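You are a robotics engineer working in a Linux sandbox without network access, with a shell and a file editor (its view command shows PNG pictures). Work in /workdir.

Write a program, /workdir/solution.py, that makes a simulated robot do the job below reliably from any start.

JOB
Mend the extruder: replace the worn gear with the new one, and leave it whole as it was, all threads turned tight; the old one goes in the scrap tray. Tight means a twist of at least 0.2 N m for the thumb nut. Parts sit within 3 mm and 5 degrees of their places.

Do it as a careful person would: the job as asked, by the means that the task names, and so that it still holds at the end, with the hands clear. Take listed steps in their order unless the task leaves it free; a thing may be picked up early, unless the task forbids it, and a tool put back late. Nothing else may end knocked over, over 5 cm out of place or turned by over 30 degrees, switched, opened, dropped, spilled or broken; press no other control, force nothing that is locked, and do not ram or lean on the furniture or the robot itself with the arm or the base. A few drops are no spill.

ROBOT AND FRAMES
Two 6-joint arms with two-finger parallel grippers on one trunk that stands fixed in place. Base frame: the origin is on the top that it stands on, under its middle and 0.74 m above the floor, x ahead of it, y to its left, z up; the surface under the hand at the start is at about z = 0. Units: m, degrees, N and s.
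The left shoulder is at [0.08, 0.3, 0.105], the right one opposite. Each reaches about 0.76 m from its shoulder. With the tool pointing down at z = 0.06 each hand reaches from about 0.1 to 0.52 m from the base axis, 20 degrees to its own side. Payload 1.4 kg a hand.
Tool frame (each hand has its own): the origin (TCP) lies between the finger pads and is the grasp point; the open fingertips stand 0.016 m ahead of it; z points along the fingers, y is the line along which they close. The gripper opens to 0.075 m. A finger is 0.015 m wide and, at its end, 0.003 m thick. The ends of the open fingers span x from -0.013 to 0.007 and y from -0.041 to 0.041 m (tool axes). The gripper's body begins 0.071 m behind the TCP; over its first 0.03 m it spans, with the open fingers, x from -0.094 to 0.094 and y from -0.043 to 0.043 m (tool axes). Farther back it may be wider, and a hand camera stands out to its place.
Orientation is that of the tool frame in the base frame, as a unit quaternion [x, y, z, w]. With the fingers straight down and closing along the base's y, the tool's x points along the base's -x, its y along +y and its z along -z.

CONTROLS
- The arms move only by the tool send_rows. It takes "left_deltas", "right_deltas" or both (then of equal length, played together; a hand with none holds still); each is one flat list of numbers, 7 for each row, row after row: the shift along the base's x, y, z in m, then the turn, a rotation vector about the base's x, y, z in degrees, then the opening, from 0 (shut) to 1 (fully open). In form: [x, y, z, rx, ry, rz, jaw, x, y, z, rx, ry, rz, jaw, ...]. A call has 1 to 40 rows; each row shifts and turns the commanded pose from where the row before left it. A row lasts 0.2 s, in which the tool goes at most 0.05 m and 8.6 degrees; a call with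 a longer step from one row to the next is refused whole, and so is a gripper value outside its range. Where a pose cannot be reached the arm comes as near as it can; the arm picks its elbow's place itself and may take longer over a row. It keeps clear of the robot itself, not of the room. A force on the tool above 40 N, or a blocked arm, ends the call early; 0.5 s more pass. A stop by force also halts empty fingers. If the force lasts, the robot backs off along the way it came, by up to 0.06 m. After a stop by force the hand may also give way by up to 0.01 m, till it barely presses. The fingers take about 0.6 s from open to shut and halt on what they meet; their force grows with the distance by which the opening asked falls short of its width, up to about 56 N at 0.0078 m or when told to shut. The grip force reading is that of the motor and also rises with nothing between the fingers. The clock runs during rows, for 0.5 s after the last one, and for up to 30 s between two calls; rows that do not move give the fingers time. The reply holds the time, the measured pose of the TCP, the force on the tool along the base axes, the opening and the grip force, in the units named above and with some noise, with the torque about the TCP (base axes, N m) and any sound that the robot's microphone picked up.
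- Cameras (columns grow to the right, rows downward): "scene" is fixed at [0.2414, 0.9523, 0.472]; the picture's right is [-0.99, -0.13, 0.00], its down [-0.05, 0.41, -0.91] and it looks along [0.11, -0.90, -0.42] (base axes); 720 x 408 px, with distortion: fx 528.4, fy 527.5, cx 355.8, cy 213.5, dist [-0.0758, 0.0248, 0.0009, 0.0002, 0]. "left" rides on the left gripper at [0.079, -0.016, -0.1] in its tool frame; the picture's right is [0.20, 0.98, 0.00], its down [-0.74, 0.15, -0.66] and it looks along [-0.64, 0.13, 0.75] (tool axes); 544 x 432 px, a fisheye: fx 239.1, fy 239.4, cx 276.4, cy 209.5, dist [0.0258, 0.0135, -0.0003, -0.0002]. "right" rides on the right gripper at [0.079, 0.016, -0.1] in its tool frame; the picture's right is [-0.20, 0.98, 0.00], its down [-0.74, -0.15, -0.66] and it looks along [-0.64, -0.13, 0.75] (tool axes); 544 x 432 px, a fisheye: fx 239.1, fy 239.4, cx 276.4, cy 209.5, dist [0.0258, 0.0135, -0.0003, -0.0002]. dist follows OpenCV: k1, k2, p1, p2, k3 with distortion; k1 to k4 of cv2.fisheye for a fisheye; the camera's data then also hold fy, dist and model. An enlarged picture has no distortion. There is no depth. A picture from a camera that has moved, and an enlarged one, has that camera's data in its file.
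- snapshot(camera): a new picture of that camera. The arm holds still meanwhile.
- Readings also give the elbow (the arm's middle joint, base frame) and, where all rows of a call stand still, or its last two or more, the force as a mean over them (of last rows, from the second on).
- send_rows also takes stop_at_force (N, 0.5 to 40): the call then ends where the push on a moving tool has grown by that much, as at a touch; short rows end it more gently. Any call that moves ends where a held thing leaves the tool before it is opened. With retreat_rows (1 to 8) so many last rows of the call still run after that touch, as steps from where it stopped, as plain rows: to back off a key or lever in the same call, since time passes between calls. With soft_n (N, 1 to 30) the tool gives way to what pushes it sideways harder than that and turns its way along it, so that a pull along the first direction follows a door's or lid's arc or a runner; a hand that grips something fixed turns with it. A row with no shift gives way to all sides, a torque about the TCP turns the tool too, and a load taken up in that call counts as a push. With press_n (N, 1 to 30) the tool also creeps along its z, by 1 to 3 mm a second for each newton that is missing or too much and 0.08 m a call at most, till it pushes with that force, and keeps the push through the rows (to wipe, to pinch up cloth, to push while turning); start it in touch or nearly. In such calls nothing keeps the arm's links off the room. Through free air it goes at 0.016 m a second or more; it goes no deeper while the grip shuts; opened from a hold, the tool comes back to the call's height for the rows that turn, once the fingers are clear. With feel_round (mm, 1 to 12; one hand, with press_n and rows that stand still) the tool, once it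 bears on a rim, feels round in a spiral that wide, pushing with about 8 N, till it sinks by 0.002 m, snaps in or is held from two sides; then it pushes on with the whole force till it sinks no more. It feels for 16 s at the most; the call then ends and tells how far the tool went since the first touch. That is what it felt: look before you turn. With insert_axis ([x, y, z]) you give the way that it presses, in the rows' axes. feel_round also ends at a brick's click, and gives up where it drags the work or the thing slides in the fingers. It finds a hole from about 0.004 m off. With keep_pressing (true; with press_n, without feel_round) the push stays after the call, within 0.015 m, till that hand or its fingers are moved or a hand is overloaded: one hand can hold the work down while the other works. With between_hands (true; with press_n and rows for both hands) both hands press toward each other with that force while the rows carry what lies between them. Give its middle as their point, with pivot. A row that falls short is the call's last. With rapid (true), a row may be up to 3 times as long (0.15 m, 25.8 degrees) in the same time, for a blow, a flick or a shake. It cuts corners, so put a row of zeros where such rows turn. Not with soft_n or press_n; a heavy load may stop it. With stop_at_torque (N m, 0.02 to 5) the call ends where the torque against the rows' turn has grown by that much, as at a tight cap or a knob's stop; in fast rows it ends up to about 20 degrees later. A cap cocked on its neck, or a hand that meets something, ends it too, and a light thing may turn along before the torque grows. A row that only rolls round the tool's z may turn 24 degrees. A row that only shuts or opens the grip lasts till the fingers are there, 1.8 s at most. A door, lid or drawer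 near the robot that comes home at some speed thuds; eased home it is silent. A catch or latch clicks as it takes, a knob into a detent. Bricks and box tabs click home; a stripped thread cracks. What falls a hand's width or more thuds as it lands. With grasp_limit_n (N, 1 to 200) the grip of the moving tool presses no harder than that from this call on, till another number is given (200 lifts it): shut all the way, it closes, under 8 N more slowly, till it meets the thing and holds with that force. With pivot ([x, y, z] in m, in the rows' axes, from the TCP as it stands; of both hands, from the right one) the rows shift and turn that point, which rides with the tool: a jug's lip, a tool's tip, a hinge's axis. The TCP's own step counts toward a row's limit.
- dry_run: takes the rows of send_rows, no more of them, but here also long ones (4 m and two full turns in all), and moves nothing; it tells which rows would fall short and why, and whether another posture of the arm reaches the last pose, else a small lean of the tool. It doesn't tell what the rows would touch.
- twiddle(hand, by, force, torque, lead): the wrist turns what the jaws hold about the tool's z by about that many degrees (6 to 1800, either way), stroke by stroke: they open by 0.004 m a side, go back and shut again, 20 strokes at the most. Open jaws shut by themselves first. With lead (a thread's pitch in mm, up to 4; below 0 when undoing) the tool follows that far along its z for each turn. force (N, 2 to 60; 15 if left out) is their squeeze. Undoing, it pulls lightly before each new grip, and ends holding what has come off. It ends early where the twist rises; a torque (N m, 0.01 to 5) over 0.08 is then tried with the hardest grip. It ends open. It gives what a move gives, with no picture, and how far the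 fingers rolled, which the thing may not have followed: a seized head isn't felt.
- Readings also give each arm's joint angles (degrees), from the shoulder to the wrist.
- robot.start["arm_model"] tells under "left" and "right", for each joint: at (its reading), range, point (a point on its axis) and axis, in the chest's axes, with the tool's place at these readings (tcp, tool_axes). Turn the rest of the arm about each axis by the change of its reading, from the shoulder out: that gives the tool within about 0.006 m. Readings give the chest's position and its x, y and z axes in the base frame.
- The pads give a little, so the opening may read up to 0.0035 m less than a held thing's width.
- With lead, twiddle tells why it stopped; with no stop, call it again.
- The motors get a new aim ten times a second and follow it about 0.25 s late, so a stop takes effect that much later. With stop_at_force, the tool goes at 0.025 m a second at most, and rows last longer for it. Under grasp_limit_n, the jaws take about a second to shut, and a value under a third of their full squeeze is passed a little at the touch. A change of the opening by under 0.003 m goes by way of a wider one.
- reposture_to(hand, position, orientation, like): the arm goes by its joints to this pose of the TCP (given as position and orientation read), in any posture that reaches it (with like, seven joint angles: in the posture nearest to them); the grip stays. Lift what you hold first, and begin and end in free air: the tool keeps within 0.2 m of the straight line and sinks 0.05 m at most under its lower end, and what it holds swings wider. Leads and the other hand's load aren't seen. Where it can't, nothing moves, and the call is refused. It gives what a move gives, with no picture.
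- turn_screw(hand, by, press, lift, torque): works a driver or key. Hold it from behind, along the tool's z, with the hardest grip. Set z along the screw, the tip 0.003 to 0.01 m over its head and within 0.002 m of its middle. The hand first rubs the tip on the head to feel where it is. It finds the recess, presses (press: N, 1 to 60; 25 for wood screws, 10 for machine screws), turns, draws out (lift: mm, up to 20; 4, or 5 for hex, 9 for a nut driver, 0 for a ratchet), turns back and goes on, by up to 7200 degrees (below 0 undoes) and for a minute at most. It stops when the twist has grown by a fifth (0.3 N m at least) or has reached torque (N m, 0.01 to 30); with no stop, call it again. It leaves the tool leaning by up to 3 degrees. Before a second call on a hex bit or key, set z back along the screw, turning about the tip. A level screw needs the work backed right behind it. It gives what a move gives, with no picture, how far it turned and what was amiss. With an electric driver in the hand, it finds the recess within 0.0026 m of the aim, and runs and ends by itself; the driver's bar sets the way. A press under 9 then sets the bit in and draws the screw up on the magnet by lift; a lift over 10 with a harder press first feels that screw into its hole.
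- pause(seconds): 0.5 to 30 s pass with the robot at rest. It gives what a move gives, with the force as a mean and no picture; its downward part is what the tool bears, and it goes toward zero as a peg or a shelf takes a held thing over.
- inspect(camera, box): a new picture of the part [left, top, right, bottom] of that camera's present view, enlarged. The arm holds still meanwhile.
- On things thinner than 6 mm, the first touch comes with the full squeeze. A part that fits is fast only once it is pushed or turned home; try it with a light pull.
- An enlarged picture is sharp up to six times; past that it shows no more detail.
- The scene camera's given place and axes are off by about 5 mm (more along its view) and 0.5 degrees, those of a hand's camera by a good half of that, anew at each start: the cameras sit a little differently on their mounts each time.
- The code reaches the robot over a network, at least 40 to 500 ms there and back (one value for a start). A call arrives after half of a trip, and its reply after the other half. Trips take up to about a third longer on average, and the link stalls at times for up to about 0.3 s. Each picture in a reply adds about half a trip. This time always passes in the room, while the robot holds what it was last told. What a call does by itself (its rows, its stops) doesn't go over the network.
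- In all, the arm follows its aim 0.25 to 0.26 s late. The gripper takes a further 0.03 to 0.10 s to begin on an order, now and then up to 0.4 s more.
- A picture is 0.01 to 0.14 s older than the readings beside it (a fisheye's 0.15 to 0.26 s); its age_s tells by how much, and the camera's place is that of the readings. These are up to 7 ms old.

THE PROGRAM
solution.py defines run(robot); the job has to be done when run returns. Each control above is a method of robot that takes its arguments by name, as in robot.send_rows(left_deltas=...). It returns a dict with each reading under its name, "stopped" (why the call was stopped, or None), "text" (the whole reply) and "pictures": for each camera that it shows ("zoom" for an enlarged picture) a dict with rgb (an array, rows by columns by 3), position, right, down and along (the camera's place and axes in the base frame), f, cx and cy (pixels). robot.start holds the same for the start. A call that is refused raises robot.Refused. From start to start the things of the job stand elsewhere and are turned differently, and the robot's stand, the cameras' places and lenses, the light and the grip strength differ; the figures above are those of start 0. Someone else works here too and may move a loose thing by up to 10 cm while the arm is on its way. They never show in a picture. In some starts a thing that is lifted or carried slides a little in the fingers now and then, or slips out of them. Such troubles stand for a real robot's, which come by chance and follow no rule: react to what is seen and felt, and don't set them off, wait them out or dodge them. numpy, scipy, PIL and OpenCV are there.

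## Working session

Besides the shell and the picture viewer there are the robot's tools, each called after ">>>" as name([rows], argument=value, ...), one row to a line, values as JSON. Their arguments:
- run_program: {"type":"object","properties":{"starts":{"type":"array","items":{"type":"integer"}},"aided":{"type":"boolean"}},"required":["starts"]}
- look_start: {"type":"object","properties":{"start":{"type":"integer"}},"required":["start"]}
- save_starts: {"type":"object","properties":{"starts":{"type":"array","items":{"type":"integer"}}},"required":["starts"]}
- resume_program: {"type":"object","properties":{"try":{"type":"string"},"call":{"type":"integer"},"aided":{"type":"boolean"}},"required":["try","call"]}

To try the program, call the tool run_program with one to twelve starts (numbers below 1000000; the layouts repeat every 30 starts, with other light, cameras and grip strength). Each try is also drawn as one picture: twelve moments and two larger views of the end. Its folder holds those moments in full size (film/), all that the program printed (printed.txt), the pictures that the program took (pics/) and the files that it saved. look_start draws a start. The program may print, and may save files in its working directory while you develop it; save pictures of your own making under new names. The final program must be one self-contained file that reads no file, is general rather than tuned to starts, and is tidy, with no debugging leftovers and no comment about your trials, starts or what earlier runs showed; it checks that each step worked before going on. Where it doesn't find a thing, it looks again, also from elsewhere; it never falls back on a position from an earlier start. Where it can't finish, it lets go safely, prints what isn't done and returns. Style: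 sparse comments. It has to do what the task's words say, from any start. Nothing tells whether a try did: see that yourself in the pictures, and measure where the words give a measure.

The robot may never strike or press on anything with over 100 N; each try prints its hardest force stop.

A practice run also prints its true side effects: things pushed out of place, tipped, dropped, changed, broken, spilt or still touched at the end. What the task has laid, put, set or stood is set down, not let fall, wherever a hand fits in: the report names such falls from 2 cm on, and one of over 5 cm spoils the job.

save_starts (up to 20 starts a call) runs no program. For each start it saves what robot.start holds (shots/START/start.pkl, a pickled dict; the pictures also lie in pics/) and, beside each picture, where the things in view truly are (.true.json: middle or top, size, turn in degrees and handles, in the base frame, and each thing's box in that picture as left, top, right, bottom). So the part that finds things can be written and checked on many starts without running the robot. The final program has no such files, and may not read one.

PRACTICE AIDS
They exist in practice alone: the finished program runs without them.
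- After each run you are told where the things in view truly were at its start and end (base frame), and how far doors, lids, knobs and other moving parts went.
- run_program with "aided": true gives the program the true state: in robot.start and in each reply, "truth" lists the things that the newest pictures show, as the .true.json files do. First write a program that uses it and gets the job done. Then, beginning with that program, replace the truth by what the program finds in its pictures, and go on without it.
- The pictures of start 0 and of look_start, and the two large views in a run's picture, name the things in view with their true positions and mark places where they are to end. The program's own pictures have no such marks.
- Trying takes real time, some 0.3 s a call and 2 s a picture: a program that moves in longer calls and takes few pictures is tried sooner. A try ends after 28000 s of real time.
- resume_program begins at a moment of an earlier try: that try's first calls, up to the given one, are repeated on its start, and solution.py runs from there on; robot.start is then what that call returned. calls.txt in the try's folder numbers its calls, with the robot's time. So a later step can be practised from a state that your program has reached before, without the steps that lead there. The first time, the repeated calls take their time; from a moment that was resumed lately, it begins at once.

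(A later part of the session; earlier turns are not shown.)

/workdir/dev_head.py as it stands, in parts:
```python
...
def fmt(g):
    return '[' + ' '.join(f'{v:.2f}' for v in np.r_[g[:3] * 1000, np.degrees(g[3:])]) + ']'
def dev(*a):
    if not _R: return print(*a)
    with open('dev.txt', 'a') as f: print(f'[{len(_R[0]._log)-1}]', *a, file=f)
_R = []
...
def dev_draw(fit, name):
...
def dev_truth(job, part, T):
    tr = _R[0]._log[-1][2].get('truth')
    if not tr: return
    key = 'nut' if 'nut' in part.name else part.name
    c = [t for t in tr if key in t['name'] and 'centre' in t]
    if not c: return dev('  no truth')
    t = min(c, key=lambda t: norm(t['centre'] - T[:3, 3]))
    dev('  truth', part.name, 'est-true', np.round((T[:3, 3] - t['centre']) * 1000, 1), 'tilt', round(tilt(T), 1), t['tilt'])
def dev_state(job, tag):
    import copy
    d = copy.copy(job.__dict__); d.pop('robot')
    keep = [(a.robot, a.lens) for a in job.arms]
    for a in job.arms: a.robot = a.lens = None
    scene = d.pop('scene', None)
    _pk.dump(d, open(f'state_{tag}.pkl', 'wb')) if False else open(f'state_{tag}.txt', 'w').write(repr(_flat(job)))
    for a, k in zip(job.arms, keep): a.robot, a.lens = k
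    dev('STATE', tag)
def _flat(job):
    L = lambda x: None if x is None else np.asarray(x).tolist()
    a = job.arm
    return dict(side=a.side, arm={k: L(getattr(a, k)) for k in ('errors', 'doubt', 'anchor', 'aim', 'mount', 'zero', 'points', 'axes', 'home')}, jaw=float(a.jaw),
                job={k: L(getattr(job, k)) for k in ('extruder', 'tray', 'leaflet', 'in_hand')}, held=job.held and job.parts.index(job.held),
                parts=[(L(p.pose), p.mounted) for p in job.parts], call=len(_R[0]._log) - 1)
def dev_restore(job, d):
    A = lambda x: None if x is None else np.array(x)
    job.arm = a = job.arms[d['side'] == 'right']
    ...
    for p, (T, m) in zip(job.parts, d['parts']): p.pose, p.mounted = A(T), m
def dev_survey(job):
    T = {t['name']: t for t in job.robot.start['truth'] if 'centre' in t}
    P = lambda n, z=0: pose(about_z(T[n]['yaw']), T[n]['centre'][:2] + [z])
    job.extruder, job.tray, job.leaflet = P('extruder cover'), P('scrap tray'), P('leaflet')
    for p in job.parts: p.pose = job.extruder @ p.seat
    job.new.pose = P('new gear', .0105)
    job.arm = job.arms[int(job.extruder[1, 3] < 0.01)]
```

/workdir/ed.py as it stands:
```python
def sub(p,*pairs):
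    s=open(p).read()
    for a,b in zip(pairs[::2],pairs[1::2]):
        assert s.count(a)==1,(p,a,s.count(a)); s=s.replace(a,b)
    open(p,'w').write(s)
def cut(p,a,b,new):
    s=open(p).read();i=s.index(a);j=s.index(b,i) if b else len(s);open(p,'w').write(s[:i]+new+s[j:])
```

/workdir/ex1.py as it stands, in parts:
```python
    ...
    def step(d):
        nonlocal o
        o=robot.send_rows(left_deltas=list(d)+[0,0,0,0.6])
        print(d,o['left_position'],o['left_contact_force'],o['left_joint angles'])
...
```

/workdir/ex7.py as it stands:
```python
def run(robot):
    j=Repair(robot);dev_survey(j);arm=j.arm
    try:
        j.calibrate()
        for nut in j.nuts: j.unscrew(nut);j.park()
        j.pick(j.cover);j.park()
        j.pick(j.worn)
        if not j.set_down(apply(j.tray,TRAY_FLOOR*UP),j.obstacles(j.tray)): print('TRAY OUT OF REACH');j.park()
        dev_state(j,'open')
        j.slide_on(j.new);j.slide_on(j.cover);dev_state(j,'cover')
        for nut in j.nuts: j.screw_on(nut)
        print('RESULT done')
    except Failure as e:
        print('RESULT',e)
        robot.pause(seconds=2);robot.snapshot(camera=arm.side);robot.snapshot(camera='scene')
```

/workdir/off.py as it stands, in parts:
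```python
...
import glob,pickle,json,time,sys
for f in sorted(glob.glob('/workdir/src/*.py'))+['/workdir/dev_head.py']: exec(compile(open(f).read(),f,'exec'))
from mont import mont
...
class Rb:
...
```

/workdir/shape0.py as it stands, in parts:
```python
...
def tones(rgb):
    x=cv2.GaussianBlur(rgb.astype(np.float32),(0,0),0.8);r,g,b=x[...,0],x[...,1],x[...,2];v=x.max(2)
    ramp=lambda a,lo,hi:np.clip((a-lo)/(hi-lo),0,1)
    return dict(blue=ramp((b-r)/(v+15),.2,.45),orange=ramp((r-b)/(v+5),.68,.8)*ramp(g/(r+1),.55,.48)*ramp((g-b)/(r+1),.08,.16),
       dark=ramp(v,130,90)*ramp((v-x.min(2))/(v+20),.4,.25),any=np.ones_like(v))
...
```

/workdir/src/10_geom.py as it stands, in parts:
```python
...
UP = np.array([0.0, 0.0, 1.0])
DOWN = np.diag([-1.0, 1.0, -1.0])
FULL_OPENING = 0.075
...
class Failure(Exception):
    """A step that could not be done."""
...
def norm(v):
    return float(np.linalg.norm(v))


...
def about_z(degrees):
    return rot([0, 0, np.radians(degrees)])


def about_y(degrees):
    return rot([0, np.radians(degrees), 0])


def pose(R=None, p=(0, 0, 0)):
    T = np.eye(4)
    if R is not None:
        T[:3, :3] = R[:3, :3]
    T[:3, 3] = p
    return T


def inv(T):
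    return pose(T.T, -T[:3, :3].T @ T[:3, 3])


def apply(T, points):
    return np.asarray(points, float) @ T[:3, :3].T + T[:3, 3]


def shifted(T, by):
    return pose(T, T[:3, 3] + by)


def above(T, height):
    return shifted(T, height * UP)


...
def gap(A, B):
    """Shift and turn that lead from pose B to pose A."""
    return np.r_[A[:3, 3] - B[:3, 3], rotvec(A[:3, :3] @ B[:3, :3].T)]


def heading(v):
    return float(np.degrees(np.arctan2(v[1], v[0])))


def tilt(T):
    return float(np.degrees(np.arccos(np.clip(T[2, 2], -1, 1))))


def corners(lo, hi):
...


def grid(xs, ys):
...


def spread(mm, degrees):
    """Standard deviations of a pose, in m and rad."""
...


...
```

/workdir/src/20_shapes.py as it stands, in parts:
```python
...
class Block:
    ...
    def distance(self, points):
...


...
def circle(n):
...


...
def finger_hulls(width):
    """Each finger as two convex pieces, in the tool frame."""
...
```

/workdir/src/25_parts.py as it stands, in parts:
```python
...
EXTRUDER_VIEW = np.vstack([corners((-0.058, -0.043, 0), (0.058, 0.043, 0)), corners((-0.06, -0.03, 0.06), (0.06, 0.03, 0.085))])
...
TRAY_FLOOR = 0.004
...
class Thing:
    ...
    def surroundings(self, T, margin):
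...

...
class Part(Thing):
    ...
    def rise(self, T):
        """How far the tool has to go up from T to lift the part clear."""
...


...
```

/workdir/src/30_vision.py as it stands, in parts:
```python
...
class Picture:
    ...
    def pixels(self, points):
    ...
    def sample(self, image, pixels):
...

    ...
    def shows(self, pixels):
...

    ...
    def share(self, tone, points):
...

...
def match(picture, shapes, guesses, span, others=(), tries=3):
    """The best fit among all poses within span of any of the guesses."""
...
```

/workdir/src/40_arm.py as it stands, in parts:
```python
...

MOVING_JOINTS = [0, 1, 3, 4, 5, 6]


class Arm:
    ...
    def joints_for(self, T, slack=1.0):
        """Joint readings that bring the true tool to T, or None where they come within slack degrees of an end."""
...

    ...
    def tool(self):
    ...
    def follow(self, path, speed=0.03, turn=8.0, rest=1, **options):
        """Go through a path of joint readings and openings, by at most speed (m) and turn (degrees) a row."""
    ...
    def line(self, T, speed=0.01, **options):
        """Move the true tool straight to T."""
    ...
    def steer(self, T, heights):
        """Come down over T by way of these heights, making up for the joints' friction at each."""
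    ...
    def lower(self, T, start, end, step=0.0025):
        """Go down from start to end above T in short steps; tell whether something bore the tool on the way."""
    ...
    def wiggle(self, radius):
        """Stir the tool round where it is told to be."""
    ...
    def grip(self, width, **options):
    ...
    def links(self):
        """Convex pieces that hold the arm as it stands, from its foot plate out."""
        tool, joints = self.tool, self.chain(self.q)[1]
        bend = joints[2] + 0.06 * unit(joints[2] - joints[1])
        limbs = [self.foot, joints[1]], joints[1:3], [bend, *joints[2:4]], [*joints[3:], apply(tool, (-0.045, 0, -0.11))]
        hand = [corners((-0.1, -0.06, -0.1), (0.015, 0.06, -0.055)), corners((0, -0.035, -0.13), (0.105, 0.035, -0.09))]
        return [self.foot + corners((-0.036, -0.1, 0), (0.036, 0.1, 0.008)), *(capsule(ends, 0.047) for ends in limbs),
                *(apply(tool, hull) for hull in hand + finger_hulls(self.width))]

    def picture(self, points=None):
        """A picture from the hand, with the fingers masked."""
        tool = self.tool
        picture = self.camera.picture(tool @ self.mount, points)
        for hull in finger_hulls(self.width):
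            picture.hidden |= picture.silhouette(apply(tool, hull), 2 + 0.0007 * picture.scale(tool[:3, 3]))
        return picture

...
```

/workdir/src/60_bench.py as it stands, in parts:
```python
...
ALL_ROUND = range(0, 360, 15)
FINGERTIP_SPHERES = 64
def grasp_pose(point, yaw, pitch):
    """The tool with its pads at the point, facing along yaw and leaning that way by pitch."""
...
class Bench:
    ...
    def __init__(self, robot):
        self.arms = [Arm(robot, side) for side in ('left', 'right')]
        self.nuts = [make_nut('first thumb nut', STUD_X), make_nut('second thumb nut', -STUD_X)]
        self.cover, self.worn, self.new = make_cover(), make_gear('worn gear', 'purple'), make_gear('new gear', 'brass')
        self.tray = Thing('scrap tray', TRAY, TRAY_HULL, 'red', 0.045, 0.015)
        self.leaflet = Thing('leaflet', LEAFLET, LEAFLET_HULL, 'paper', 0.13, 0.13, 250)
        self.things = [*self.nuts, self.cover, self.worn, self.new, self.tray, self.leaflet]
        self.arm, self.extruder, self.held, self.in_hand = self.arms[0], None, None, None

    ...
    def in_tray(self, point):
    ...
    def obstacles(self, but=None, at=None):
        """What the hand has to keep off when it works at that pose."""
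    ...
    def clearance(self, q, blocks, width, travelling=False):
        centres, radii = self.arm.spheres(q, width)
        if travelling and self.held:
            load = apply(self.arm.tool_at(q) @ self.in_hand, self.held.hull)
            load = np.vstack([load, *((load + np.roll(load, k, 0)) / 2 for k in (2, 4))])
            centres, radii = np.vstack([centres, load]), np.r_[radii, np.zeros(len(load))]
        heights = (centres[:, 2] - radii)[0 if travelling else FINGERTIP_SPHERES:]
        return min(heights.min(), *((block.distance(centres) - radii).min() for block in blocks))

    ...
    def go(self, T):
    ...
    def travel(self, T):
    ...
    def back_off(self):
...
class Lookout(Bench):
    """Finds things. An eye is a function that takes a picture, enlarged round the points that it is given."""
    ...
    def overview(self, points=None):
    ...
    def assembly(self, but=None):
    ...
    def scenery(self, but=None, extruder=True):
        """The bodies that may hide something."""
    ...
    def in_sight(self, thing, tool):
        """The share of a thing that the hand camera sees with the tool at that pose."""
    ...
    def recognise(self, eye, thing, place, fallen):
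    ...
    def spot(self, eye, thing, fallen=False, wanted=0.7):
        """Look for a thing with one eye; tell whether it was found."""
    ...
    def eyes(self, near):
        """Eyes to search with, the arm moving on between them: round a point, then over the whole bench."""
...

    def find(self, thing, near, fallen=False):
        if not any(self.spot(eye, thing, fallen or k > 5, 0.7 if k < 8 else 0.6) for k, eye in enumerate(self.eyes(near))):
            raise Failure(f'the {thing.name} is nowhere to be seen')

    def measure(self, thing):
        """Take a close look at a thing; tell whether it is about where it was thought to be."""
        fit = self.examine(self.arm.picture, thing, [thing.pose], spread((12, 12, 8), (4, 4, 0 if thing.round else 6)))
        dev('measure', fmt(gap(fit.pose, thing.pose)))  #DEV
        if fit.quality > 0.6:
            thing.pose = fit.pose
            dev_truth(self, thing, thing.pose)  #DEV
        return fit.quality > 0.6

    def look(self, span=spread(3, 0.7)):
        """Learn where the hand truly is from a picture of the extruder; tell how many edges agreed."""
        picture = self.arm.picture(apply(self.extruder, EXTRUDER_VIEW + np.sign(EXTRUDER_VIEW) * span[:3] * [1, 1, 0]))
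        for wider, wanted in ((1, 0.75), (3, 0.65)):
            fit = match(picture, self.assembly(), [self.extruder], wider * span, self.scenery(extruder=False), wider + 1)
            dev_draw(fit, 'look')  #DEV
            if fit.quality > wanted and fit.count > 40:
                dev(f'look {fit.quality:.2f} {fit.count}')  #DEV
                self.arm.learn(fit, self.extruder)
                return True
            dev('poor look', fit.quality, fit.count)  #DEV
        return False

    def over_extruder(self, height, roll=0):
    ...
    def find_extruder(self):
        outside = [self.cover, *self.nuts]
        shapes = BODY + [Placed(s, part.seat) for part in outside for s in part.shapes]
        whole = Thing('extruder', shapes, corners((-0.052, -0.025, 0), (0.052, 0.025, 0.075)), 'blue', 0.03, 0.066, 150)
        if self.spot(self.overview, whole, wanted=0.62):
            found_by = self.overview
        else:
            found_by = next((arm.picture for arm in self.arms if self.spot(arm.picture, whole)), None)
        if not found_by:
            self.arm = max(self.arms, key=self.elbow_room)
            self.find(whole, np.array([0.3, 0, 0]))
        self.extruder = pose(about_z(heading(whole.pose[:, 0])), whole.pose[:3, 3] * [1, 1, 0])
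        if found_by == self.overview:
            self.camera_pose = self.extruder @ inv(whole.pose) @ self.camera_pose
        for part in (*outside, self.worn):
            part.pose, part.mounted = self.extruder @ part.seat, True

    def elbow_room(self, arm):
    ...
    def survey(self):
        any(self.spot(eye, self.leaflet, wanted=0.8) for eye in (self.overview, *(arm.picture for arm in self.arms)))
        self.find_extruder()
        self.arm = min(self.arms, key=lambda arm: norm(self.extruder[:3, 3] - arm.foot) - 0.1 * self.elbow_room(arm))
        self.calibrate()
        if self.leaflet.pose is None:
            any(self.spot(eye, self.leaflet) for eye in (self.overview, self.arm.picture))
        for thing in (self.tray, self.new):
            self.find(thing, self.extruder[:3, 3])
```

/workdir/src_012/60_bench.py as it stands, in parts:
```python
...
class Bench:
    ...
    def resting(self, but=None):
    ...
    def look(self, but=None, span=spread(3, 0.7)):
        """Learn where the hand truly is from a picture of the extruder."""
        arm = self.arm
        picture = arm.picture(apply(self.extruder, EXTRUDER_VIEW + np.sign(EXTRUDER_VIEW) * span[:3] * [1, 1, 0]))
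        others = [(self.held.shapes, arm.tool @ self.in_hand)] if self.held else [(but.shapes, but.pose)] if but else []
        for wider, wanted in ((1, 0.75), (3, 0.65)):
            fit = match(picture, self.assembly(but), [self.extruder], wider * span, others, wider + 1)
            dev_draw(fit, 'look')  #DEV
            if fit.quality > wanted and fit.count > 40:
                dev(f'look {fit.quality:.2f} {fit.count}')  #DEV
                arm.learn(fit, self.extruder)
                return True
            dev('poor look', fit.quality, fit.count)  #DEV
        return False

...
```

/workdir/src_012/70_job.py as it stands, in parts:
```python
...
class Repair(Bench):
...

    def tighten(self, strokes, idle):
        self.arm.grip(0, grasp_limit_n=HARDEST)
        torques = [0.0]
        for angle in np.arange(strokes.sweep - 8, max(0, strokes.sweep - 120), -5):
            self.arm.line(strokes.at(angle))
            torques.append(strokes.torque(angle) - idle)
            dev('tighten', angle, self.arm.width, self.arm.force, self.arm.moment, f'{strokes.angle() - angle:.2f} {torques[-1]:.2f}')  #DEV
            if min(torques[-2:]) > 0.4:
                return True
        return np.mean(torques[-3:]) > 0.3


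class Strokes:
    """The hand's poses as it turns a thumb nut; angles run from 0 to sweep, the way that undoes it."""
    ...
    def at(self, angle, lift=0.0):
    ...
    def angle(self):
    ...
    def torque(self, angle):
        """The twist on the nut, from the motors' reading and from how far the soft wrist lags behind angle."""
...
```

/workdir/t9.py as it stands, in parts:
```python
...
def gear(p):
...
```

```bash
cd /workdir && python3 - <<'E'
exec(open('ed.py').read())
sub('src/60_bench.py',"0.13, 0.13, 250)","0.13, 0.13, 120)","self.leaflet, wanted=0.8)","self.leaflet, wanted=0.82)",
"""            any(self.spot(eye, self.leaflet) for eye in (self.overview, self.arm.picture))
""","""            any(self.spot(eye, self.leaflet, wanted=0.8) for eye in itertools.islice(self.eyes(self.extruder[:3, 3]), 8))
""",
"""        heights = (centres[:, 2] - radii)[0 if travelling else FINGERTIP_SPHERES:]
""","""        heights = centres[:, 2] - radii
        if not travelling and heights.min() > -0.0005:
            heights = heights[FINGERTIP_SPHERES:]
""",
'''of the extruder; tell how many edges agreed."""''','''of the extruder."""''')
cut('src/60_bench.py','    def find(self','    def measure(','''    def confirm(self, part):
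        """Go close to a part to see how it lies."""
        point = part.pose[:3, 3]
        facing = heading(point - self.arm.foot)
        views = [grasp_pose(point + h * UP, facing + roll, 0) for h in (0.05, 0.11) for roll in (0, 50, -50, 100, -100)]
        if not any(self.in_sight(part, T) > share and self.go(T) for share in (0.95, 0.5) for T in views):
            return True
        fit = self.recognise(self.arm.picture, part, point - part.base * UP, True)
        part.pose = fit.pose
        return fit.quality > 0.6

    def find(self, thing, near, fallen=False):
        last = thing.pose
        for k, eye in enumerate(self.eyes(near)):
            if self.spot(eye, thing, fallen, 0.6 if fallen or k > 7 else 0.7) and (not fallen or self.confirm(thing)):
                dev_truth(self, thing, thing.pose)  #DEV
                return
            thing.pose = last
        raise Failure(f'the {thing.name} is nowhere to be seen')

''')
sub('src/60_bench.py','''        outside = [self.cover, *self.nuts]
''','''        outside = [self.cover, *self.nuts]
        for part in (*outside, self.worn):
            part.pose = self.extruder = None
''')
sub('src/40_arm.py',"        for hull in finger_hulls(self.width):\n            picture.hidden","        for hull in [PALM_HULL, *finger_hulls(self.width)]:\n            picture.hidden","hand = [corners((-0.1, -0.06, -0.1), (0.015, 0.06, -0.055)), corners","hand = [PALM_HULL, corners","MOVING_JOINTS = [0, 1, 3, 4, 5, 6]\n","MOVING_JOINTS = [0, 1, 3, 4, 5, 6]\nPALM_HULL = corners((-0.1, -0.06, -0.12), (0.012, 0.06, -0.058))\n")
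sub('dev_head.py',"key = 'nut' if","key = 'nut' if")
cut('dev_head.py','def dev_state','def dev_survey','''def dev_state(job, tag):
    if not _R: return
    L = lambda x: None if x is None else np.asarray(x).tolist()
    a = job.arm
    open(f'state_{tag}.txt', 'w').write(repr(dict(side=a.side, arm={k: L(getattr(a, k)) for k in ('errors', 'doubt', 'anchor', 'aim', 'mount', 'zero', 'points', 'axes', 'home')}, jaw=float(a.jaw),
                job={k: L(getattr(job, k)) for k in ('extruder', 'camera_pose', 'in_hand')}, held=job.held and job.things.index(job.held),
                parts=[(L(p.pose), bool(p.mounted), L(getattr(p, 'seat', None))) for p in job.things], call=len(_R[0]._log) - 1)))
    dev('STATE', tag)
def dev_restore(job, d):
    A = lambda x: None if x is None else np.array(x)
    job.arm = a = job.arms[d['side'] == 'right']
    for k, v in d['arm'].items(): setattr(a, k, A(v))
    a.jaw = d['jaw']
    for k, v in d['job'].items(): setattr(job, k, A(v))
    job.held = None if d['held'] is None else job.things[d['held']]
    for p, (T, m, s) in zip(job.things, d['parts']): p.pose, p.mounted, p.seat = A(T), m, A(s)
''')
cut('dev_head.py','def dev_survey',None,'')
s=open('src/70_job.py').read()
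tail=s[s.index('    def tighten('):]
open('src/70_job.py','w').write('''# ---------------------------------------------------------------- picking and placing

FIRM, HARDEST = 35, 200
ANY_PITCH = sorted([8, *range(-180, 180, 15)], key=abs)


class Handler(Lookout):
    def holds(self, part):
        return -0.004 < self.arm.width - part.width < 0.002

    def check_hold(self):
        """Make sure that the part is in the fingers; tell whether it could be seen how it lies there."""
        arm, part = self.arm, self.held
        if not self.holds(part):
            raise Failure(f'the {part.name} has left the fingers')
        guess = arm.tool @ self.in_hand
        picture = arm.picture(part.surroundings(guess, 0.011))
        for span in (spread((6, 0.7, 7), (1.5, 14, 1.5)), spread((12, 1.5, 12), (5, 35, 5))):
            fit = match(picture, part.shapes, [guess], span * [1, 1, 1, 1, 1, not part.round], self.scenery(part))
            dev_draw(fit, 'held')  #DEV
            dev('held', part.name, f'{fit.quality:.2f}', fit.count, fmt(gap(inv(guess) @ fit.pose, np.eye(4))))  #DEV
            if fit.quality > 0.58:
                self.in_hand = inv(arm.tool) @ fit.pose
                return True
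        return False

    def placing(self, part, in_hand, goals, yaws=ALL_ROUND):
        """The ease and the tool's pose with which a part held like this gets to a goal, turned by any of the yaws."""
        blocks, best = self.obstacles(part, goals[0]), (-np.inf, None)
        for rank, goal in enumerate(goals):
            for yaw in yaws:
                T = pose(about_z(yaw) @ goal[:3, :3], goal[:3, 3]) @ inv(in_hand)
                ease = self.ease(T, part, blocks) - 0.02 * rank
                if ease > best[0]:
                    best = ease, T
            if best[0] > 1.5:
                break
        return best

    def plan_grasp(self, part, goals, yaws=ALL_ROUND, pitches=ANY_PITCH):
        """The grasp, in the part's frame, that best suits both where it is and a goal; None where none does."""
        here = above(part.pose, max(0, -apply(part.pose, part.hull)[:, 2].min()))
        blocks, there, best = self.obstacles(part, here), {}, (-np.inf, None)
        for pitch, yaw in itertools.product(pitches, ALL_ROUND if part.round else (0, 180)):
            grasp = grasp_pose(part.hold * np.cos(np.radians(pitch)) * UP, yaw, pitch)
            T, case = here @ grasp, pitch if part.round and tilt(goals[0]) < 5 else (pitch, yaw)
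            ease = self.ease(T, part, blocks) - (180 - tilt(T)) / 60 - 3 * abs(T[2, 1])
            if ease > best[0] - 3.1:
                if case not in there:
                    there[case] = self.placing(part, inv(grasp), goals, yaws)[0]
                ease += there[case] + (part.mounted or self.in_sight(part, above(T, 0.04)))
                if ease > best[0]:
                    best = ease, grasp
                    note = pitch, yaw, round(ease, 2), round(there[case], 2)  #DEV
        dev('plan', part.name, best[1] is not None and ' '.join(map(str, note)))  #DEV
        return best[1]

    def take(self, part):
        self.held = part
        if part.round:
            part.pose = part.pose @ pose(about_z(heading((inv(part.pose) @ self.arm.tool)[:, 1]) - 90))
        self.in_hand = inv(self.arm.tool) @ part.pose

    def pick(self, part, grasp):
        arm = self.arm
        arm.grip(part.opening)
        self.travel(above(part.pose @ grasp, 0.04))
        if part.mounted:
            self.look()
        elif self.in_sight(part, arm.tool) > 0.5 and not self.measure(part):
            raise Failure(f'the {part.name} is not where it was')
        T = part.pose @ grasp
        arm.steer(T, [0.02])
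        if not arm.line(T, stop_at_force=20):
            raise Failure(f'the fingers met something on their way to the {part.name}')
        arm.grip(0, grasp_limit_n=FIRM)
        dev('gripped', arm.width, fmt(gap(arm.tool, T)), arm.force)  #DEV
        if not self.holds(part):
            raise Failure(f'the fingers missed the {part.name}')
        self.take(part)
        arm.line(above(T, part.rise(T)), 0.005)
        part.mounted = False
        self.check_hold()

    def release(self, T):
        arm, part = self.arm, self.held
        part.pose = arm.tool @ self.in_hand
        arm.line(pose(T, (*T[:2, 3], arm.tool[2, 3] - 0.0005)))
        arm.grip(part.opening)
        self.held = None
        arm.line(above(T, part.rise(T)))

    def free_places(self, part):
        """Poses on bare bench near the extruder, as upright as the hand can turn the part in one go."""
        blocks, picture, centre, radius = self.obstacles(part), self.overview(), self.extruder[:3, 3], norm(part.hull[0])
        spots = centre + grid(*[np.arange(-0.3, 0.31, 0.02)] * 2)
        room = np.min([block.distance(spots + h * UP) for block in blocks for h in (0.004, 0.1)], 0) - radius
        reach = np.linalg.norm(spots - self.arm.foot, axis=1)
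        uv = picture.pixels(spots[:, None] + np.vstack([circle(12), circle(6) / 2]) * (radius + 0.01))
        clutter = ((1 - picture.sample(picture.tones['wood'], uv)) * picture.shows(uv)).mean(1)
        cost = (np.linalg.norm(spots - centre, axis=1) + 0.1 * clutter + 3 * np.maximum(0.05 - room, 0)
                + 2 * np.maximum(np.abs(reach - 0.29) - 0.06, 0) + (room < 0.02) + (spots[:, 0] < 0.08))
        lean = about_y(max(0, 15 * round(tilt(part.pose) / 15) - 75))
        return [part.resting(lean, spots[i]) for i in np.argsort(cost)[:24:2]]

    def hover(self, goals):
        """Carry the held part to above one of the goals, and tell its pose there."""
        T = self.placing(self.held, self.in_hand, goals)[1]
        if T is None:
            raise Failure(f'the {self.held.name} lies badly in the fingers')
        self.travel(above(T, 0.04))
        return T @ self.in_hand

    def set_down(self, goal):
        arm, part = self.arm, self.held
        self.check_hold()
        T = goal @ inv(self.in_hand)
        if not arm.line(above(T, 0.008), stop_at_force=20) or not arm.lower(T, 0.008, -0.012):
            raise Failure(f'the {part.name} does not come to rest where it should')
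        self.release(T)
        if tilt(goal) > 8 or not self.measure(part):
            self.locate(part)

    def park(self, part):
        places = self.free_places(part)
        if not self.held:
            grasp = self.plan_grasp(part, places)
            if grasp is None:
                raise Failure(f'there is no room to grasp the {part.name}')
            self.pick(part, grasp)
        self.set_down(self.hover(places))

    def fetch(self, part, goals, yaws=ALL_ROUND, pitches=ANY_PITCH):
        """Pick the part up so that it can get to a goal, first standing it somewhere handier if need be."""
        for _ in range(4):
            grasp = self.plan_grasp(part, goals, yaws, pitches)
            if grasp is not None:
                return self.pick(part, grasp)
            self.park(part)
        raise Failure(f'no grasp suits the {part.name}')

    def locate(self, part):
        """Find a part that has fallen or been moved."""
        part.mounted = False
        self.find(part, part.pose[:3, 3], fallen=True)
        if part not in self.nuts and tilt(part.pose) > 90:
            part.pose = part.pose @ pose(DOWN)
        offset = gap(part.pose, self.extruder @ part.seat)
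        part.mounted = norm(offset[:2]) < 0.004 and offset[2] < part.depth

    def let_go(self):
        """Free the hand: what it carries is set down, anything else is left where it is."""
        arm, part = self.arm, self.held
        if part and self.holds(part) and not part.mounted:
            self.back_off()
            self.check_hold()
            places = self.free_places(part)
            if self.placing(part, self.in_hand, places)[1] is None:
                places = [part.resting(DOWN @ self.in_hand[:3, :3], T[:3, 3] * [1, 1, 0]) for T in places]
            return self.set_down(self.hover(places))
        if part:
            part.pose, self.held = arm.tool @ self.in_hand, None
        if arm.jaw == 0 and arm.width > 0.003:
            arm.grip(arm.width + 0.012)
        self.back_off()


# ---------------------------------------------------------------- the job

THREAD_PITCH = 0.001
ENTRY = 0.006


class Repair(Handler):
    def steps(self):
        return [*((f'take the {part.name} off', self.take_off, part) for part in (*self.nuts, self.cover)),
                ('put the worn gear in the scrap tray', self.scrap, self.worn),
                *((f'fit the {part.name}', self.slide_on, part) for part in (self.new, self.cover)),
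                *((f'screw the {nut.name} on tight', self.screw_on, nut) for nut in self.nuts)]

    def attempt(self, step, part):
        for tried in range(8):
            try:
                if tried:
                    self.let_go()
                    self.arm.grip(FULL_OPENING)
                    self.locate(part)
                return step(part)
            except Failure as trouble:
                dev('TROUBLE', trouble)  #DEV
                if tried == 7:
                    raise
                print(f'Trying again: {trouble}.')

    def take_off(self, part):
        if part.mounted and part in self.nuts:
            self.unscrew(part)
        for _ in range(4):
            if self.held or tilt(part.pose) > 10 or part.pose[2, 3] > 0.02:
                self.park(part)

    def find_gear_side(self):
        """With the cover off it shows which way round the extruder stands."""
        half_turn = pose(about_z(180))
        for roll in (0, 60, -60):
            if not self.go(self.over_extruder(0.125, roll)):
                continue
            picture, scores = self.arm.picture(apply(self.extruder, EXTRUDER_VIEW)), []
            for T in (self.extruder, self.extruder @ half_turn):
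                fit = match(picture, self.assembly(), [T], spread(3, 0.7), self.scenery(extruder=False))
                scores.append(fit.quality + picture.share(self.worn.tone, apply(fit.pose @ self.worn.seat, self.worn.hull)))
                dev('side', fit.quality, scores[-1])  #DEV
            if np.ptp(scores) > 0.1:
                if scores[1] > scores[0]:
                    self.extruder = self.extruder @ half_turn
                    self.worn.pose = self.extruder @ self.worn.seat
                    for part in (self.cover, *self.nuts):
                        part.seat = half_turn @ part.seat
                return
        raise Failure('the worn gear does not show')

    def tray_places(self, part):
        spots = sorted(grid((-0.03, 0, 0.03), (-0.018, 0, 0.018)), key=norm)
        return [self.tray.pose @ part.resting(np.eye(3), spot + TRAY_FLOOR * UP) for spot in spots]

    def scrap(self, gear):
        if self.seated(gear):
            self.find_gear_side()
        if not self.in_tray(gear.pose[:3, 3]):
            self.fetch(gear, self.tray_places(gear))
            for _ in range(3):
                place = inv(self.tray.pose) @ self.hover(self.tray_places(gear))
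                if self.measure(self.tray):
                    self.set_down(self.tray.pose @ place)
                    break
                self.find(self.tray, self.tray.pose[:3, 3])
        if self.held or not self.in_tray(gear.pose[:3, 3]):
            raise Failure(f'the {gear.name} is not in the tray')

    def enter(self, T):
        """Lead the held part onto the end of its stud or shaft; T is the tool's pose with the part seated."""
        arm, part = self.arm, self.held
        seat = T @ self.in_hand

        def entered():
            return (arm.tool @ self.in_hand)[2, 3] < seat[2, 3] + part.depth - 0.0036

        self.travel(above(T, part.depth + 0.012))
        for offset in [np.zeros(3), np.zeros(3), *0.0012 * circle(4)]:
            for heights in ((0.007, 0.004), (0.0015,)):
                self.look()
                self.check_hold()
                T = shifted(seat, offset) @ inv(self.in_hand)
                arm.steer(above(T, part.depth), heights)
            arm.lower(above(T, part.depth), 0.0015, -ENTRY)
            for radius in (0.0012, 0.002):
                if not entered():
                    arm.wiggle(radius)
                    dev('wiggled', fmt(gap(arm.tool, above(T, part.depth))), arm.force)  #DEV
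            if entered():
                self.check_hold()
            if entered():
                part.mounted = True
                return seat @ inv(self.in_hand)
            arm.line(above(T, part.depth + 0.01))
        raise Failure(f'the {part.name} does not go on')

    def seated(self, part):
        return norm(gap(part.pose, self.extruder @ part.seat)[:3]) < 0.0028 and tilt(part.pose) < 4

    def check_seat(self, part):
        """Make sure by eye that a part that was let go on the extruder sits in its place."""
        for again in (False, True):
            part.pose = self.extruder @ part.seat
            if again and self.go(self.over_extruder(0.13)):
                self.look()
            if self.measure(part) and self.seated(part):
                part.pose = self.extruder @ part.seat
                return
        raise Failure(f'the {part.name} does not sit right')

    def slide_on(self, part):
        arm, seat, yaws = self.arm, [self.extruder @ part.seat], ALL_ROUND if part.round else [0]
        if not self.seated(part):
            self.fetch(part, seat, yaws, (0, 8, 15, 25, -15))
            T = self.placing(part, self.in_hand, seat, yaws)[1]
            if T is None:
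                raise Failure(f'the {part.name} lies badly in the fingers')
            T = self.enter(T)
            if not arm.lower(T, part.depth - ENTRY, 0.002, 0.005):
                arm.lower(T, 0.002, -0.004)
            self.release(T)
        self.check_seat(part)

    def stroke_range(self, nut):
        """The pitch of the tool and the yaws through which it can turn this nut."""
        point = apply(self.extruder @ nut.seat, nut.hold * UP)
        blocks, facing, best = self.obstacles(nut), heading(point - self.arm.foot), (0, 0, [])
        for pitch in (0, 4, 8, 12):
            fits = [(facing + roll, self.ease(grasp_pose(point, facing + roll, pitch), nut, blocks) > -np.inf)
                    for roll in range(-119, 120, 14)]
            for ok, group in itertools.groupby(fits, lambda fit: fit[1]):
                yaws = [yaw for yaw, _ in group]
                if ok and len(yaws) - pitch / 3 > best[0]:
                    best = len(yaws) - pitch / 3, pitch, yaws
        if len(best[2]) < 4:
            raise Failure(f'there is no room to turn the {nut.name}')
        return best[1:]

    def unscrew(self, nut):
        arm, strokes = self.arm, Strokes(self, nut)
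        strokes.height = max(0.0, nut.pose[2, 3] - strokes.seat[2, 3] - 0.001)
        arm.grip(nut.opening)
        self.travel(strokes.at(0, 0.03))
        self.look()
        arm.steer(strokes.at(0), (0.015, 0))
        for stroke in itertools.count():
            arm.grip(0, grasp_limit_n=FIRM if stroke else HARDEST, rest=0)
            if not self.holds(nut) or strokes.height > nut.depth:
                raise Failure(f'the {nut.name} does not come off')
            arm.follow(strokes.path(1, THREAD_PITCH), turn=16)
            strokes.height += strokes.sweep / 360 * THREAD_PITCH
            nut.pose = above(strokes.seat, strokes.height)
            dev(f'{strokes.height*1000:.1f}', arm.width, arm.force, arm.moment, fmt(gap(arm.tool, strokes.at(strokes.sweep))))  #DEV
            if strokes.height > 0.0045:
                self.take(nut)
                before = arm.tool[2, 3]
                arm.line(strokes.at(strokes.sweep, 0.005))
                dev('pull', arm.force, arm.tool[2, 3] - before)  #DEV
                if arm.tool[2, 3] - before > 0.003 and self.holds(nut):
                    break
                arm.line(strokes.at(strokes.sweep), rest=0)
                self.held = None
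            arm.follow([nut.opening] + strokes.path(-1), turn=16)
        arm.line(strokes.at(strokes.sweep, 0.021 - strokes.height))
        nut.mounted = False
        self.check_hold()

    def screw_on(self, nut):
        arm, strokes = self.arm, Strokes(self, nut)
        if nut.mounted:
            self.unscrew(nut)
        else:
            self.fetch(nut, [strokes.seat], pitches=[strokes.pitch])

        def carrying(angle, height):
            return pose(about_z(strokes.first + angle), strokes.seat[:3, 3] + height * UP) @ inv(self.in_hand)

        angles = [a for a in strokes.angles[::-1] if arm.joints_for(carrying(a, nut.depth + 0.007)) is not None]
        if len(angles) < 4:
            raise Failure(f'the {nut.name} lies badly in the fingers')
        self.enter(carrying(angles[0], 0))
        strokes.height = (arm.tool @ self.in_hand)[2, 3] - strokes.seat[2, 3]
        dev('thread starts', strokes.height)  #DEV
        path = [arm.joints_for(carrying(a, strokes.height - 0.002)) for a in strokes.angles[::-1] if a <= angles[0]]
        arm.line(carrying(angles[0], strokes.height - 0.002))
        arm.follow(itertools.takewhile(lambda q: q is not None, path), turn=16)
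        self.held, nut.pose = None, arm.tool @ self.in_hand
        self.run_down(nut, strokes)
        arm.grip(nut.opening)
        arm.line(strokes.at(strokes.angle(), 0.02))
        self.check_seat(nut)

    def run_down(self, nut, strokes):
        """Turn a nut that has caught its thread until the twist rises, then tighten it."""
        arm, idle = self.arm, []
        while strokes.height > -0.003:
            strokes.height -= (strokes.sweep - strokes.angle()) / 360 * THREAD_PITCH
            arm.follow([nut.opening] + strokes.path(1, start=strokes.angle()), turn=16)
            if len(idle) > 2 and idle[-1] - np.median(idle[:-1]) > 0.15:
                if self.tighten(strokes, np.median(idle[:-1])):
                    return
                idle.pop()
                continue
            arm.grip(0, grasp_limit_n=FIRM, rest=0)
            if not self.holds(nut) or len(idle) > 60:
                break
            free = arm.follow(strokes.path(-1, 2 * THREAD_PITCH), turn=16, stop_at_torque=0.3)
            idle.append(strokes.torque(0) if free else 1.0)
            dev(f'{strokes.height*1000:.1f}', arm.width, arm.force, arm.moment, fmt(gap(arm.tool, strokes.at(0))), idle[-1])  #DEV
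        raise Failure(f'the {nut.name} does not get tight')

'''+tail+'''def run(robot):
    job = Repair(robot)
    steps = job.steps()
    try:
        job.survey()
        while steps:
            dev_state(job, 8 - len(steps))  #DEV
            job.attempt(*steps[0][1:])
            steps.pop(0)
        print('The extruder is mended.')
    except (Failure, robot.Refused) as trouble:
        print(f'Giving up: {trouble}. Not done: {"; ".join(step[0] for step in steps)}.')
    try:
        job.let_go()
        job.travel(job.arm.home)
    except (Failure, robot.Refused) as trouble:
        print(f'The hand stays where it is: {trouble}.')
''')
E
./build.sh
python3 - <<'E'
exec(open('/workdir/off.py').read())
for n in range(30):
    r=Rb(n);j=Lookout(r);j.leaflet.pose=r.T['leaflet'];E=r.T['extruder cover']
    d=[[norm(r.T[k][:3,3]-a.foot) for k in('extruder cover','new gear','scrap tray')]+[j.elbow_room(a)] for a in j.arms]
    if abs(d[0][0]-d[1][0])<.2: print(n,np.round(d,2).tolist(),min(j.arms, key=lambda arm: norm(E[:3, 3] - arm.foot) - 0.1 * j.elbow_room(arm)).side)
E
```

```text
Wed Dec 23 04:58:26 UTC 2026
1 [[0.33, 0.25, 0.47, 0.33], [0.53, 0.55, 0.74, -0.04]] left
2 [[0.32, 0.17, 0.41, 0.36], [0.43, 0.49, 0.46, -0.07]] left
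3 [[0.33, 0.37, 0.47, 0.37], [0.53, 0.64, 0.74, -0.05]] left
6 [[0.32, 0.3, 0.36, 0.45], [0.43, 0.32, 0.55, 0.03]] left
7 [[0.33, 0.41, 0.47, 0.38], [0.53, 0.35, 0.74, -0.07]] left
12 [[0.32, 0.51, 0.41, 0.3], [0.43, 0.17, 0.64, 0.12]] left
13 [[0.32, 0.25, 0.41, 0.29], [0.43, 0.52, 0.64, 0.13]] left
15 [[0.33, 0.36, 0.47, 0.35], [0.53, 0.38, 0.74, -0.1]] left
17 [[0.32, 0.24, 0.41, 0.34], [0.43, 0.39, 0.64, 0.07]] left
18 [[0.33, 0.38, 0.47, 0.33], [0.53, 0.42, 0.74, 0.0]] left
19 [[0.43, 0.36, 0.45, -0.02], [0.32, 0.28, 0.43, 0.42]] right
20 [[0.43, 0.58, 0.3, -0.11], [0.32, 0.28, 0.38, 0.3]] right
21 [[0.34, 0.5, 0.33, 0.12], [0.34, 0.44, 0.44, 0.37]] right
22 [[0.43, 0.58, 0.32, -0.07], [0.32, 0.31, 0.32, 0.42]] right
23 [[0.33, 0.25, 0.39, 0.27], [0.53, 0.41, 0.65, -0.02]] left
25 [[0.38, 0.36, 0.58, 0.47], [0.45, 0.63, 0.6, -0.13]] left
28 [[0.33, 0.31, 0.47, 0.39], [0.53, 0.38, 0.74, -0.07]] left
```

>>> run_program(starts=[0,21,26,28], aided=true)

```text
start 0: the program ran to its end; ended at 358 s after 135 calls; force stops 0; side effects: feeder nut0 is still touched; picture: runs/014_start0/film.png
truly, at the start (base frame, m): idler bearing middle [0.308, 0.167, 0.049], turned -135.0 degrees; new gear middle [0.356, 0.325, 0.011], turned 90.0 degrees; extruder cover middle [0.318, 0.177, 0.066], turned -135.0 degrees; thumb nut middle [0.346, 0.205, 0.079], turned -135.0 degrees; thumb nut middle [0.29, 0.148, 0.079], turned -135.0 degrees; worn gear middle [0.327, 0.185, 0.049], turned -135.0 degrees; scrap tray top [0.431, 0.176, 0.004], turned -116.0 degrees; filament reel middle [0.255, -0.396, 0.033], turned -135.0 degrees; scrap tray middle [0.431, 0.176, 0.015], turned -116.0 degrees; leaflet middle [0.578, -0.023, 0.133], turned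 -135.0 degrees
truly, at the end (base frame, m): idler bearing middle [0.308, 0.167, 0.049], turned -135.0 degrees; new gear middle [0.356, 0.325, 0.011], turned 90.0 degrees; extruder cover middle [0.318, 0.177, 0.066], turned -135.0 degrees; thumb nut middle [0.348, 0.205, 0.135], turned 81.0 degrees; thumb nut middle [0.221, 0.075, 0.008], turned -63.0 degrees; worn gear middle [0.327, 0.185, 0.049], turned -135.0 degrees; scrap tray top [0.431, 0.176, 0.004], turned -116.0 degrees; filament reel middle [0.255, -0.396, 0.033], turned -135.0 degrees; scrap tray middle [0.431, 0.176, 0.015], turned -116.0 degrees; leaflet middle [0.578, -0.023, 0.133], turned -135.0 degrees
Trying again: the second thumb nut lies badly in the fingers.
Trying again: the second thumb nut lies badly in the fingers.
Trying again: the second thumb nut lies badly in the fingers.
Trying again: the second thumb nut lies badly in the fingers.
Trying again: the second thumb nut lies badly in the fingers.
Trying again: the second thumb nut lies badly in the fingers.
Trying again: the second thumb nut lies badly in the fingers.
Giving up: the second thumb nut lies badly in the fingers. Not done: take the second thumb nut off; take the cover off; put the worn gear in the scrap tray; fit the new gear; fit the cover; screw the first thumb nut on tight; screw the second thumb nut on tight.
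The hand stays where it is: the second thumb nut lies badly in the fingers.

start 21: the program ran to its end; ended at 306 s after 128 calls; force stops 0; side effects: feeder nut0 is still touched; picture: runs/014_start21/film.png
truly, at the start (base frame, m): idler bearing middle [0.222, -0.01, 0.049], turned -45.0 degrees; new gear middle [0.421, -0.053, 0.011], turned 102.0 degrees; extruder cover middle [0.212, 0.0, 0.066], turned -45.0 degrees; thumb nut middle [0.184, 0.028, 0.079], turned -45.0 degrees; thumb nut middle [0.24, -0.028, 0.079], turned -45.0 degrees; worn gear middle [0.204, 0.008, 0.049], turned -45.0 degrees; scrap tray top [0.3, 0.071, 0.004], turned 63.0 degrees; leaflet middle [0.389, 0.323, 0.133], turned -52.0 degrees; scrap tray middle [0.3, 0.071, 0.015], turned 63.0 degrees; filament reel middle [0.148, 0.573, 0.033], turned -45.0 degrees
truly, at the end (base frame, m): idler bearing middle [0.222, -0.01, 0.049], turned -45.0 degrees; new gear middle [0.421, -0.053, 0.011], turned 102.0 degrees; extruder cover middle [0.212, 0.0, 0.066], turned -45.0 degrees; thumb nut middle [0.184, 0.029, 0.135], turned 30.0 degrees; thumb nut middle [0.196, -0.119, 0.008], turned -146.0 degrees; worn gear middle [0.204, 0.008, 0.049], turned -45.0 degrees; scrap tray top [0.3, 0.071, 0.004], turned 63.0 degrees; leaflet middle [0.389, 0.323, 0.133], turned -52.0 degrees; scrap tray middle [0.3, 0.071, 0.015], turned 63.0 degrees; filament reel middle [0.148, 0.573, 0.033], turned -45.0 degrees
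Trying again: the second thumb nut lies badly in the fingers.
Trying again: the second thumb nut lies badly in the fingers.
Trying again: the second thumb nut lies badly in the fingers.
Trying again: the second thumb nut lies badly in the fingers.
Trying again: the second thumb nut lies badly in the fingers.
Trying again: the second thumb nut lies badly in the fingers.
Trying again: the second thumb nut lies badly in the fingers.
Giving up: the second thumb nut lies badly in the fingers. Not done: take the second thumb nut off; take the cover off; put the worn gear in the scrap tray; fit the new gear; fit the cover; screw the first thumb nut on tight; screw the second thumb nut on tight.
The hand stays where it is: the second thumb nut lies badly in the fingers.

start 26: the program ran to its end; ended at 918 s after 419 calls; force stops 0; side effects: none; picture: runs/014_start26/film.png
truly, at the start (base frame, m): new gear middle [0.298, -0.163, 0.011], turned -170.0 degrees; extruder cover middle [0.424, -0.212, 0.066], turned -45.0 degrees; thumb nut middle [0.396, -0.184, 0.079], turned -45.0 degrees; thumb nut middle [0.453, -0.24, 0.079], turned -45.0 degrees; worn gear middle [0.416, -0.204, 0.049], turned -45.0 degrees; scrap tray top [0.29, -0.035, 0.004], turned -45.0 degrees; filament reel middle [0.361, 0.361, 0.033], turned -45.0 degrees; scrap tray middle [0.29, -0.035, 0.015], turned -45.0 degrees; leaflet middle [0.625, -0.008, 0.133], turned -38.0 degrees; small spool middle [0.481, 0.354, 0.527], turned -45.0 degrees
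truly, at the end (base frame, m): new gear middle [0.416, -0.204, 0.049], turned 85.0 degrees; extruder cover middle [0.424, -0.213, 0.066], turned -45.0 degrees; thumb nut middle [0.396, -0.184, 0.079], turned 124.0 degrees; thumb nut middle [0.453, -0.24, 0.079], turned 78.0 degrees; worn gear middle [0.289, -0.033, 0.015], turned 45.0 degrees; filament reel middle [0.361, 0.361, 0.033], turned -45.0 degrees; scrap tray middle [0.29, -0.035, 0.015], turned -45.0 degrees; leaflet middle [0.625, -0.008, 0.133], turned -38.0 degrees; small spool middle [0.481, 0.354, 0.527], turned -45.0 degrees
Trying again: the arm was stopped (stopped in row 8 (right hand): the held thing left the tool; the commanded pose is now the measured one).
Trying again: the cover lies badly in the fingers.
Trying again: the cover does not come to rest where it should.
The extruder is mended.

start 28: the program ran to its end; ended at 2163 s after 870 calls; force stops 0; side effects: none; picture: runs/014_start28/film.png
truly, at the start (base frame, m): new gear middle [0.231, 0.043, 0.011], turned -167.0 degrees; extruder cover middle [0.354, 0.141, 0.066], turned -135.0 degrees; thumb nut middle [0.382, 0.17, 0.079], turned -135.0 degrees; thumb nut middle [0.325, 0.113, 0.079], turned -135.0 degrees; worn gear middle [0.362, 0.15, 0.049], turned -135.0 degrees; scrap tray top [0.53, 0.276, 0.004], turned -135.0 degrees; scrap tray middle [0.53, 0.276, 0.015], turned -135.0 degrees; filament reel middle [0.29, -0.431, 0.033], turned -135.0 degrees; leaflet middle [0.617, -0.027, 0.133], turned -140.0 degrees
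truly, at the end (base frame, m): idler bearing middle [0.344, 0.132, 0.049], turned -135.0 degrees; new gear middle [0.231, 0.043, 0.011], turned -167.0 degrees; extruder cover middle [0.273, 0.38, 0.005], turned -150.0 degrees; thumb nut middle [0.354, 0.279, 0.008], turned -19.0 degrees; thumb nut middle [0.292, 0.219, 0.008], turned 56.0 degrees; worn gear middle [0.233, 0.161, 0.011], turned -30.0 degrees; scrap tray top [0.53, 0.276, 0.004], turned -135.0 degrees; scrap tray middle [0.53, 0.276, 0.015], turned -135.0 degrees; filament reel middle [0.29, -0.431, 0.033], turned -135.0 degrees; leaflet middle [0.617, -0.027, 0.133], turned -140.0 degrees
Trying again: no grasp suits the worn gear.
Trying again: no grasp suits the worn gear.
Trying again: no grasp suits the worn gear.
Trying again: no grasp suits the worn gear.
Trying again: no grasp suits the worn gear.
Trying again: no grasp suits the worn gear.
Trying again: no grasp suits the worn gear.
Giving up: no grasp suits the worn gear. Not done: put the worn gear in the scrap tray; fit the new gear; fit the cover; screw the first thumb nut on tight; screw the second thumb nut on tight.
```

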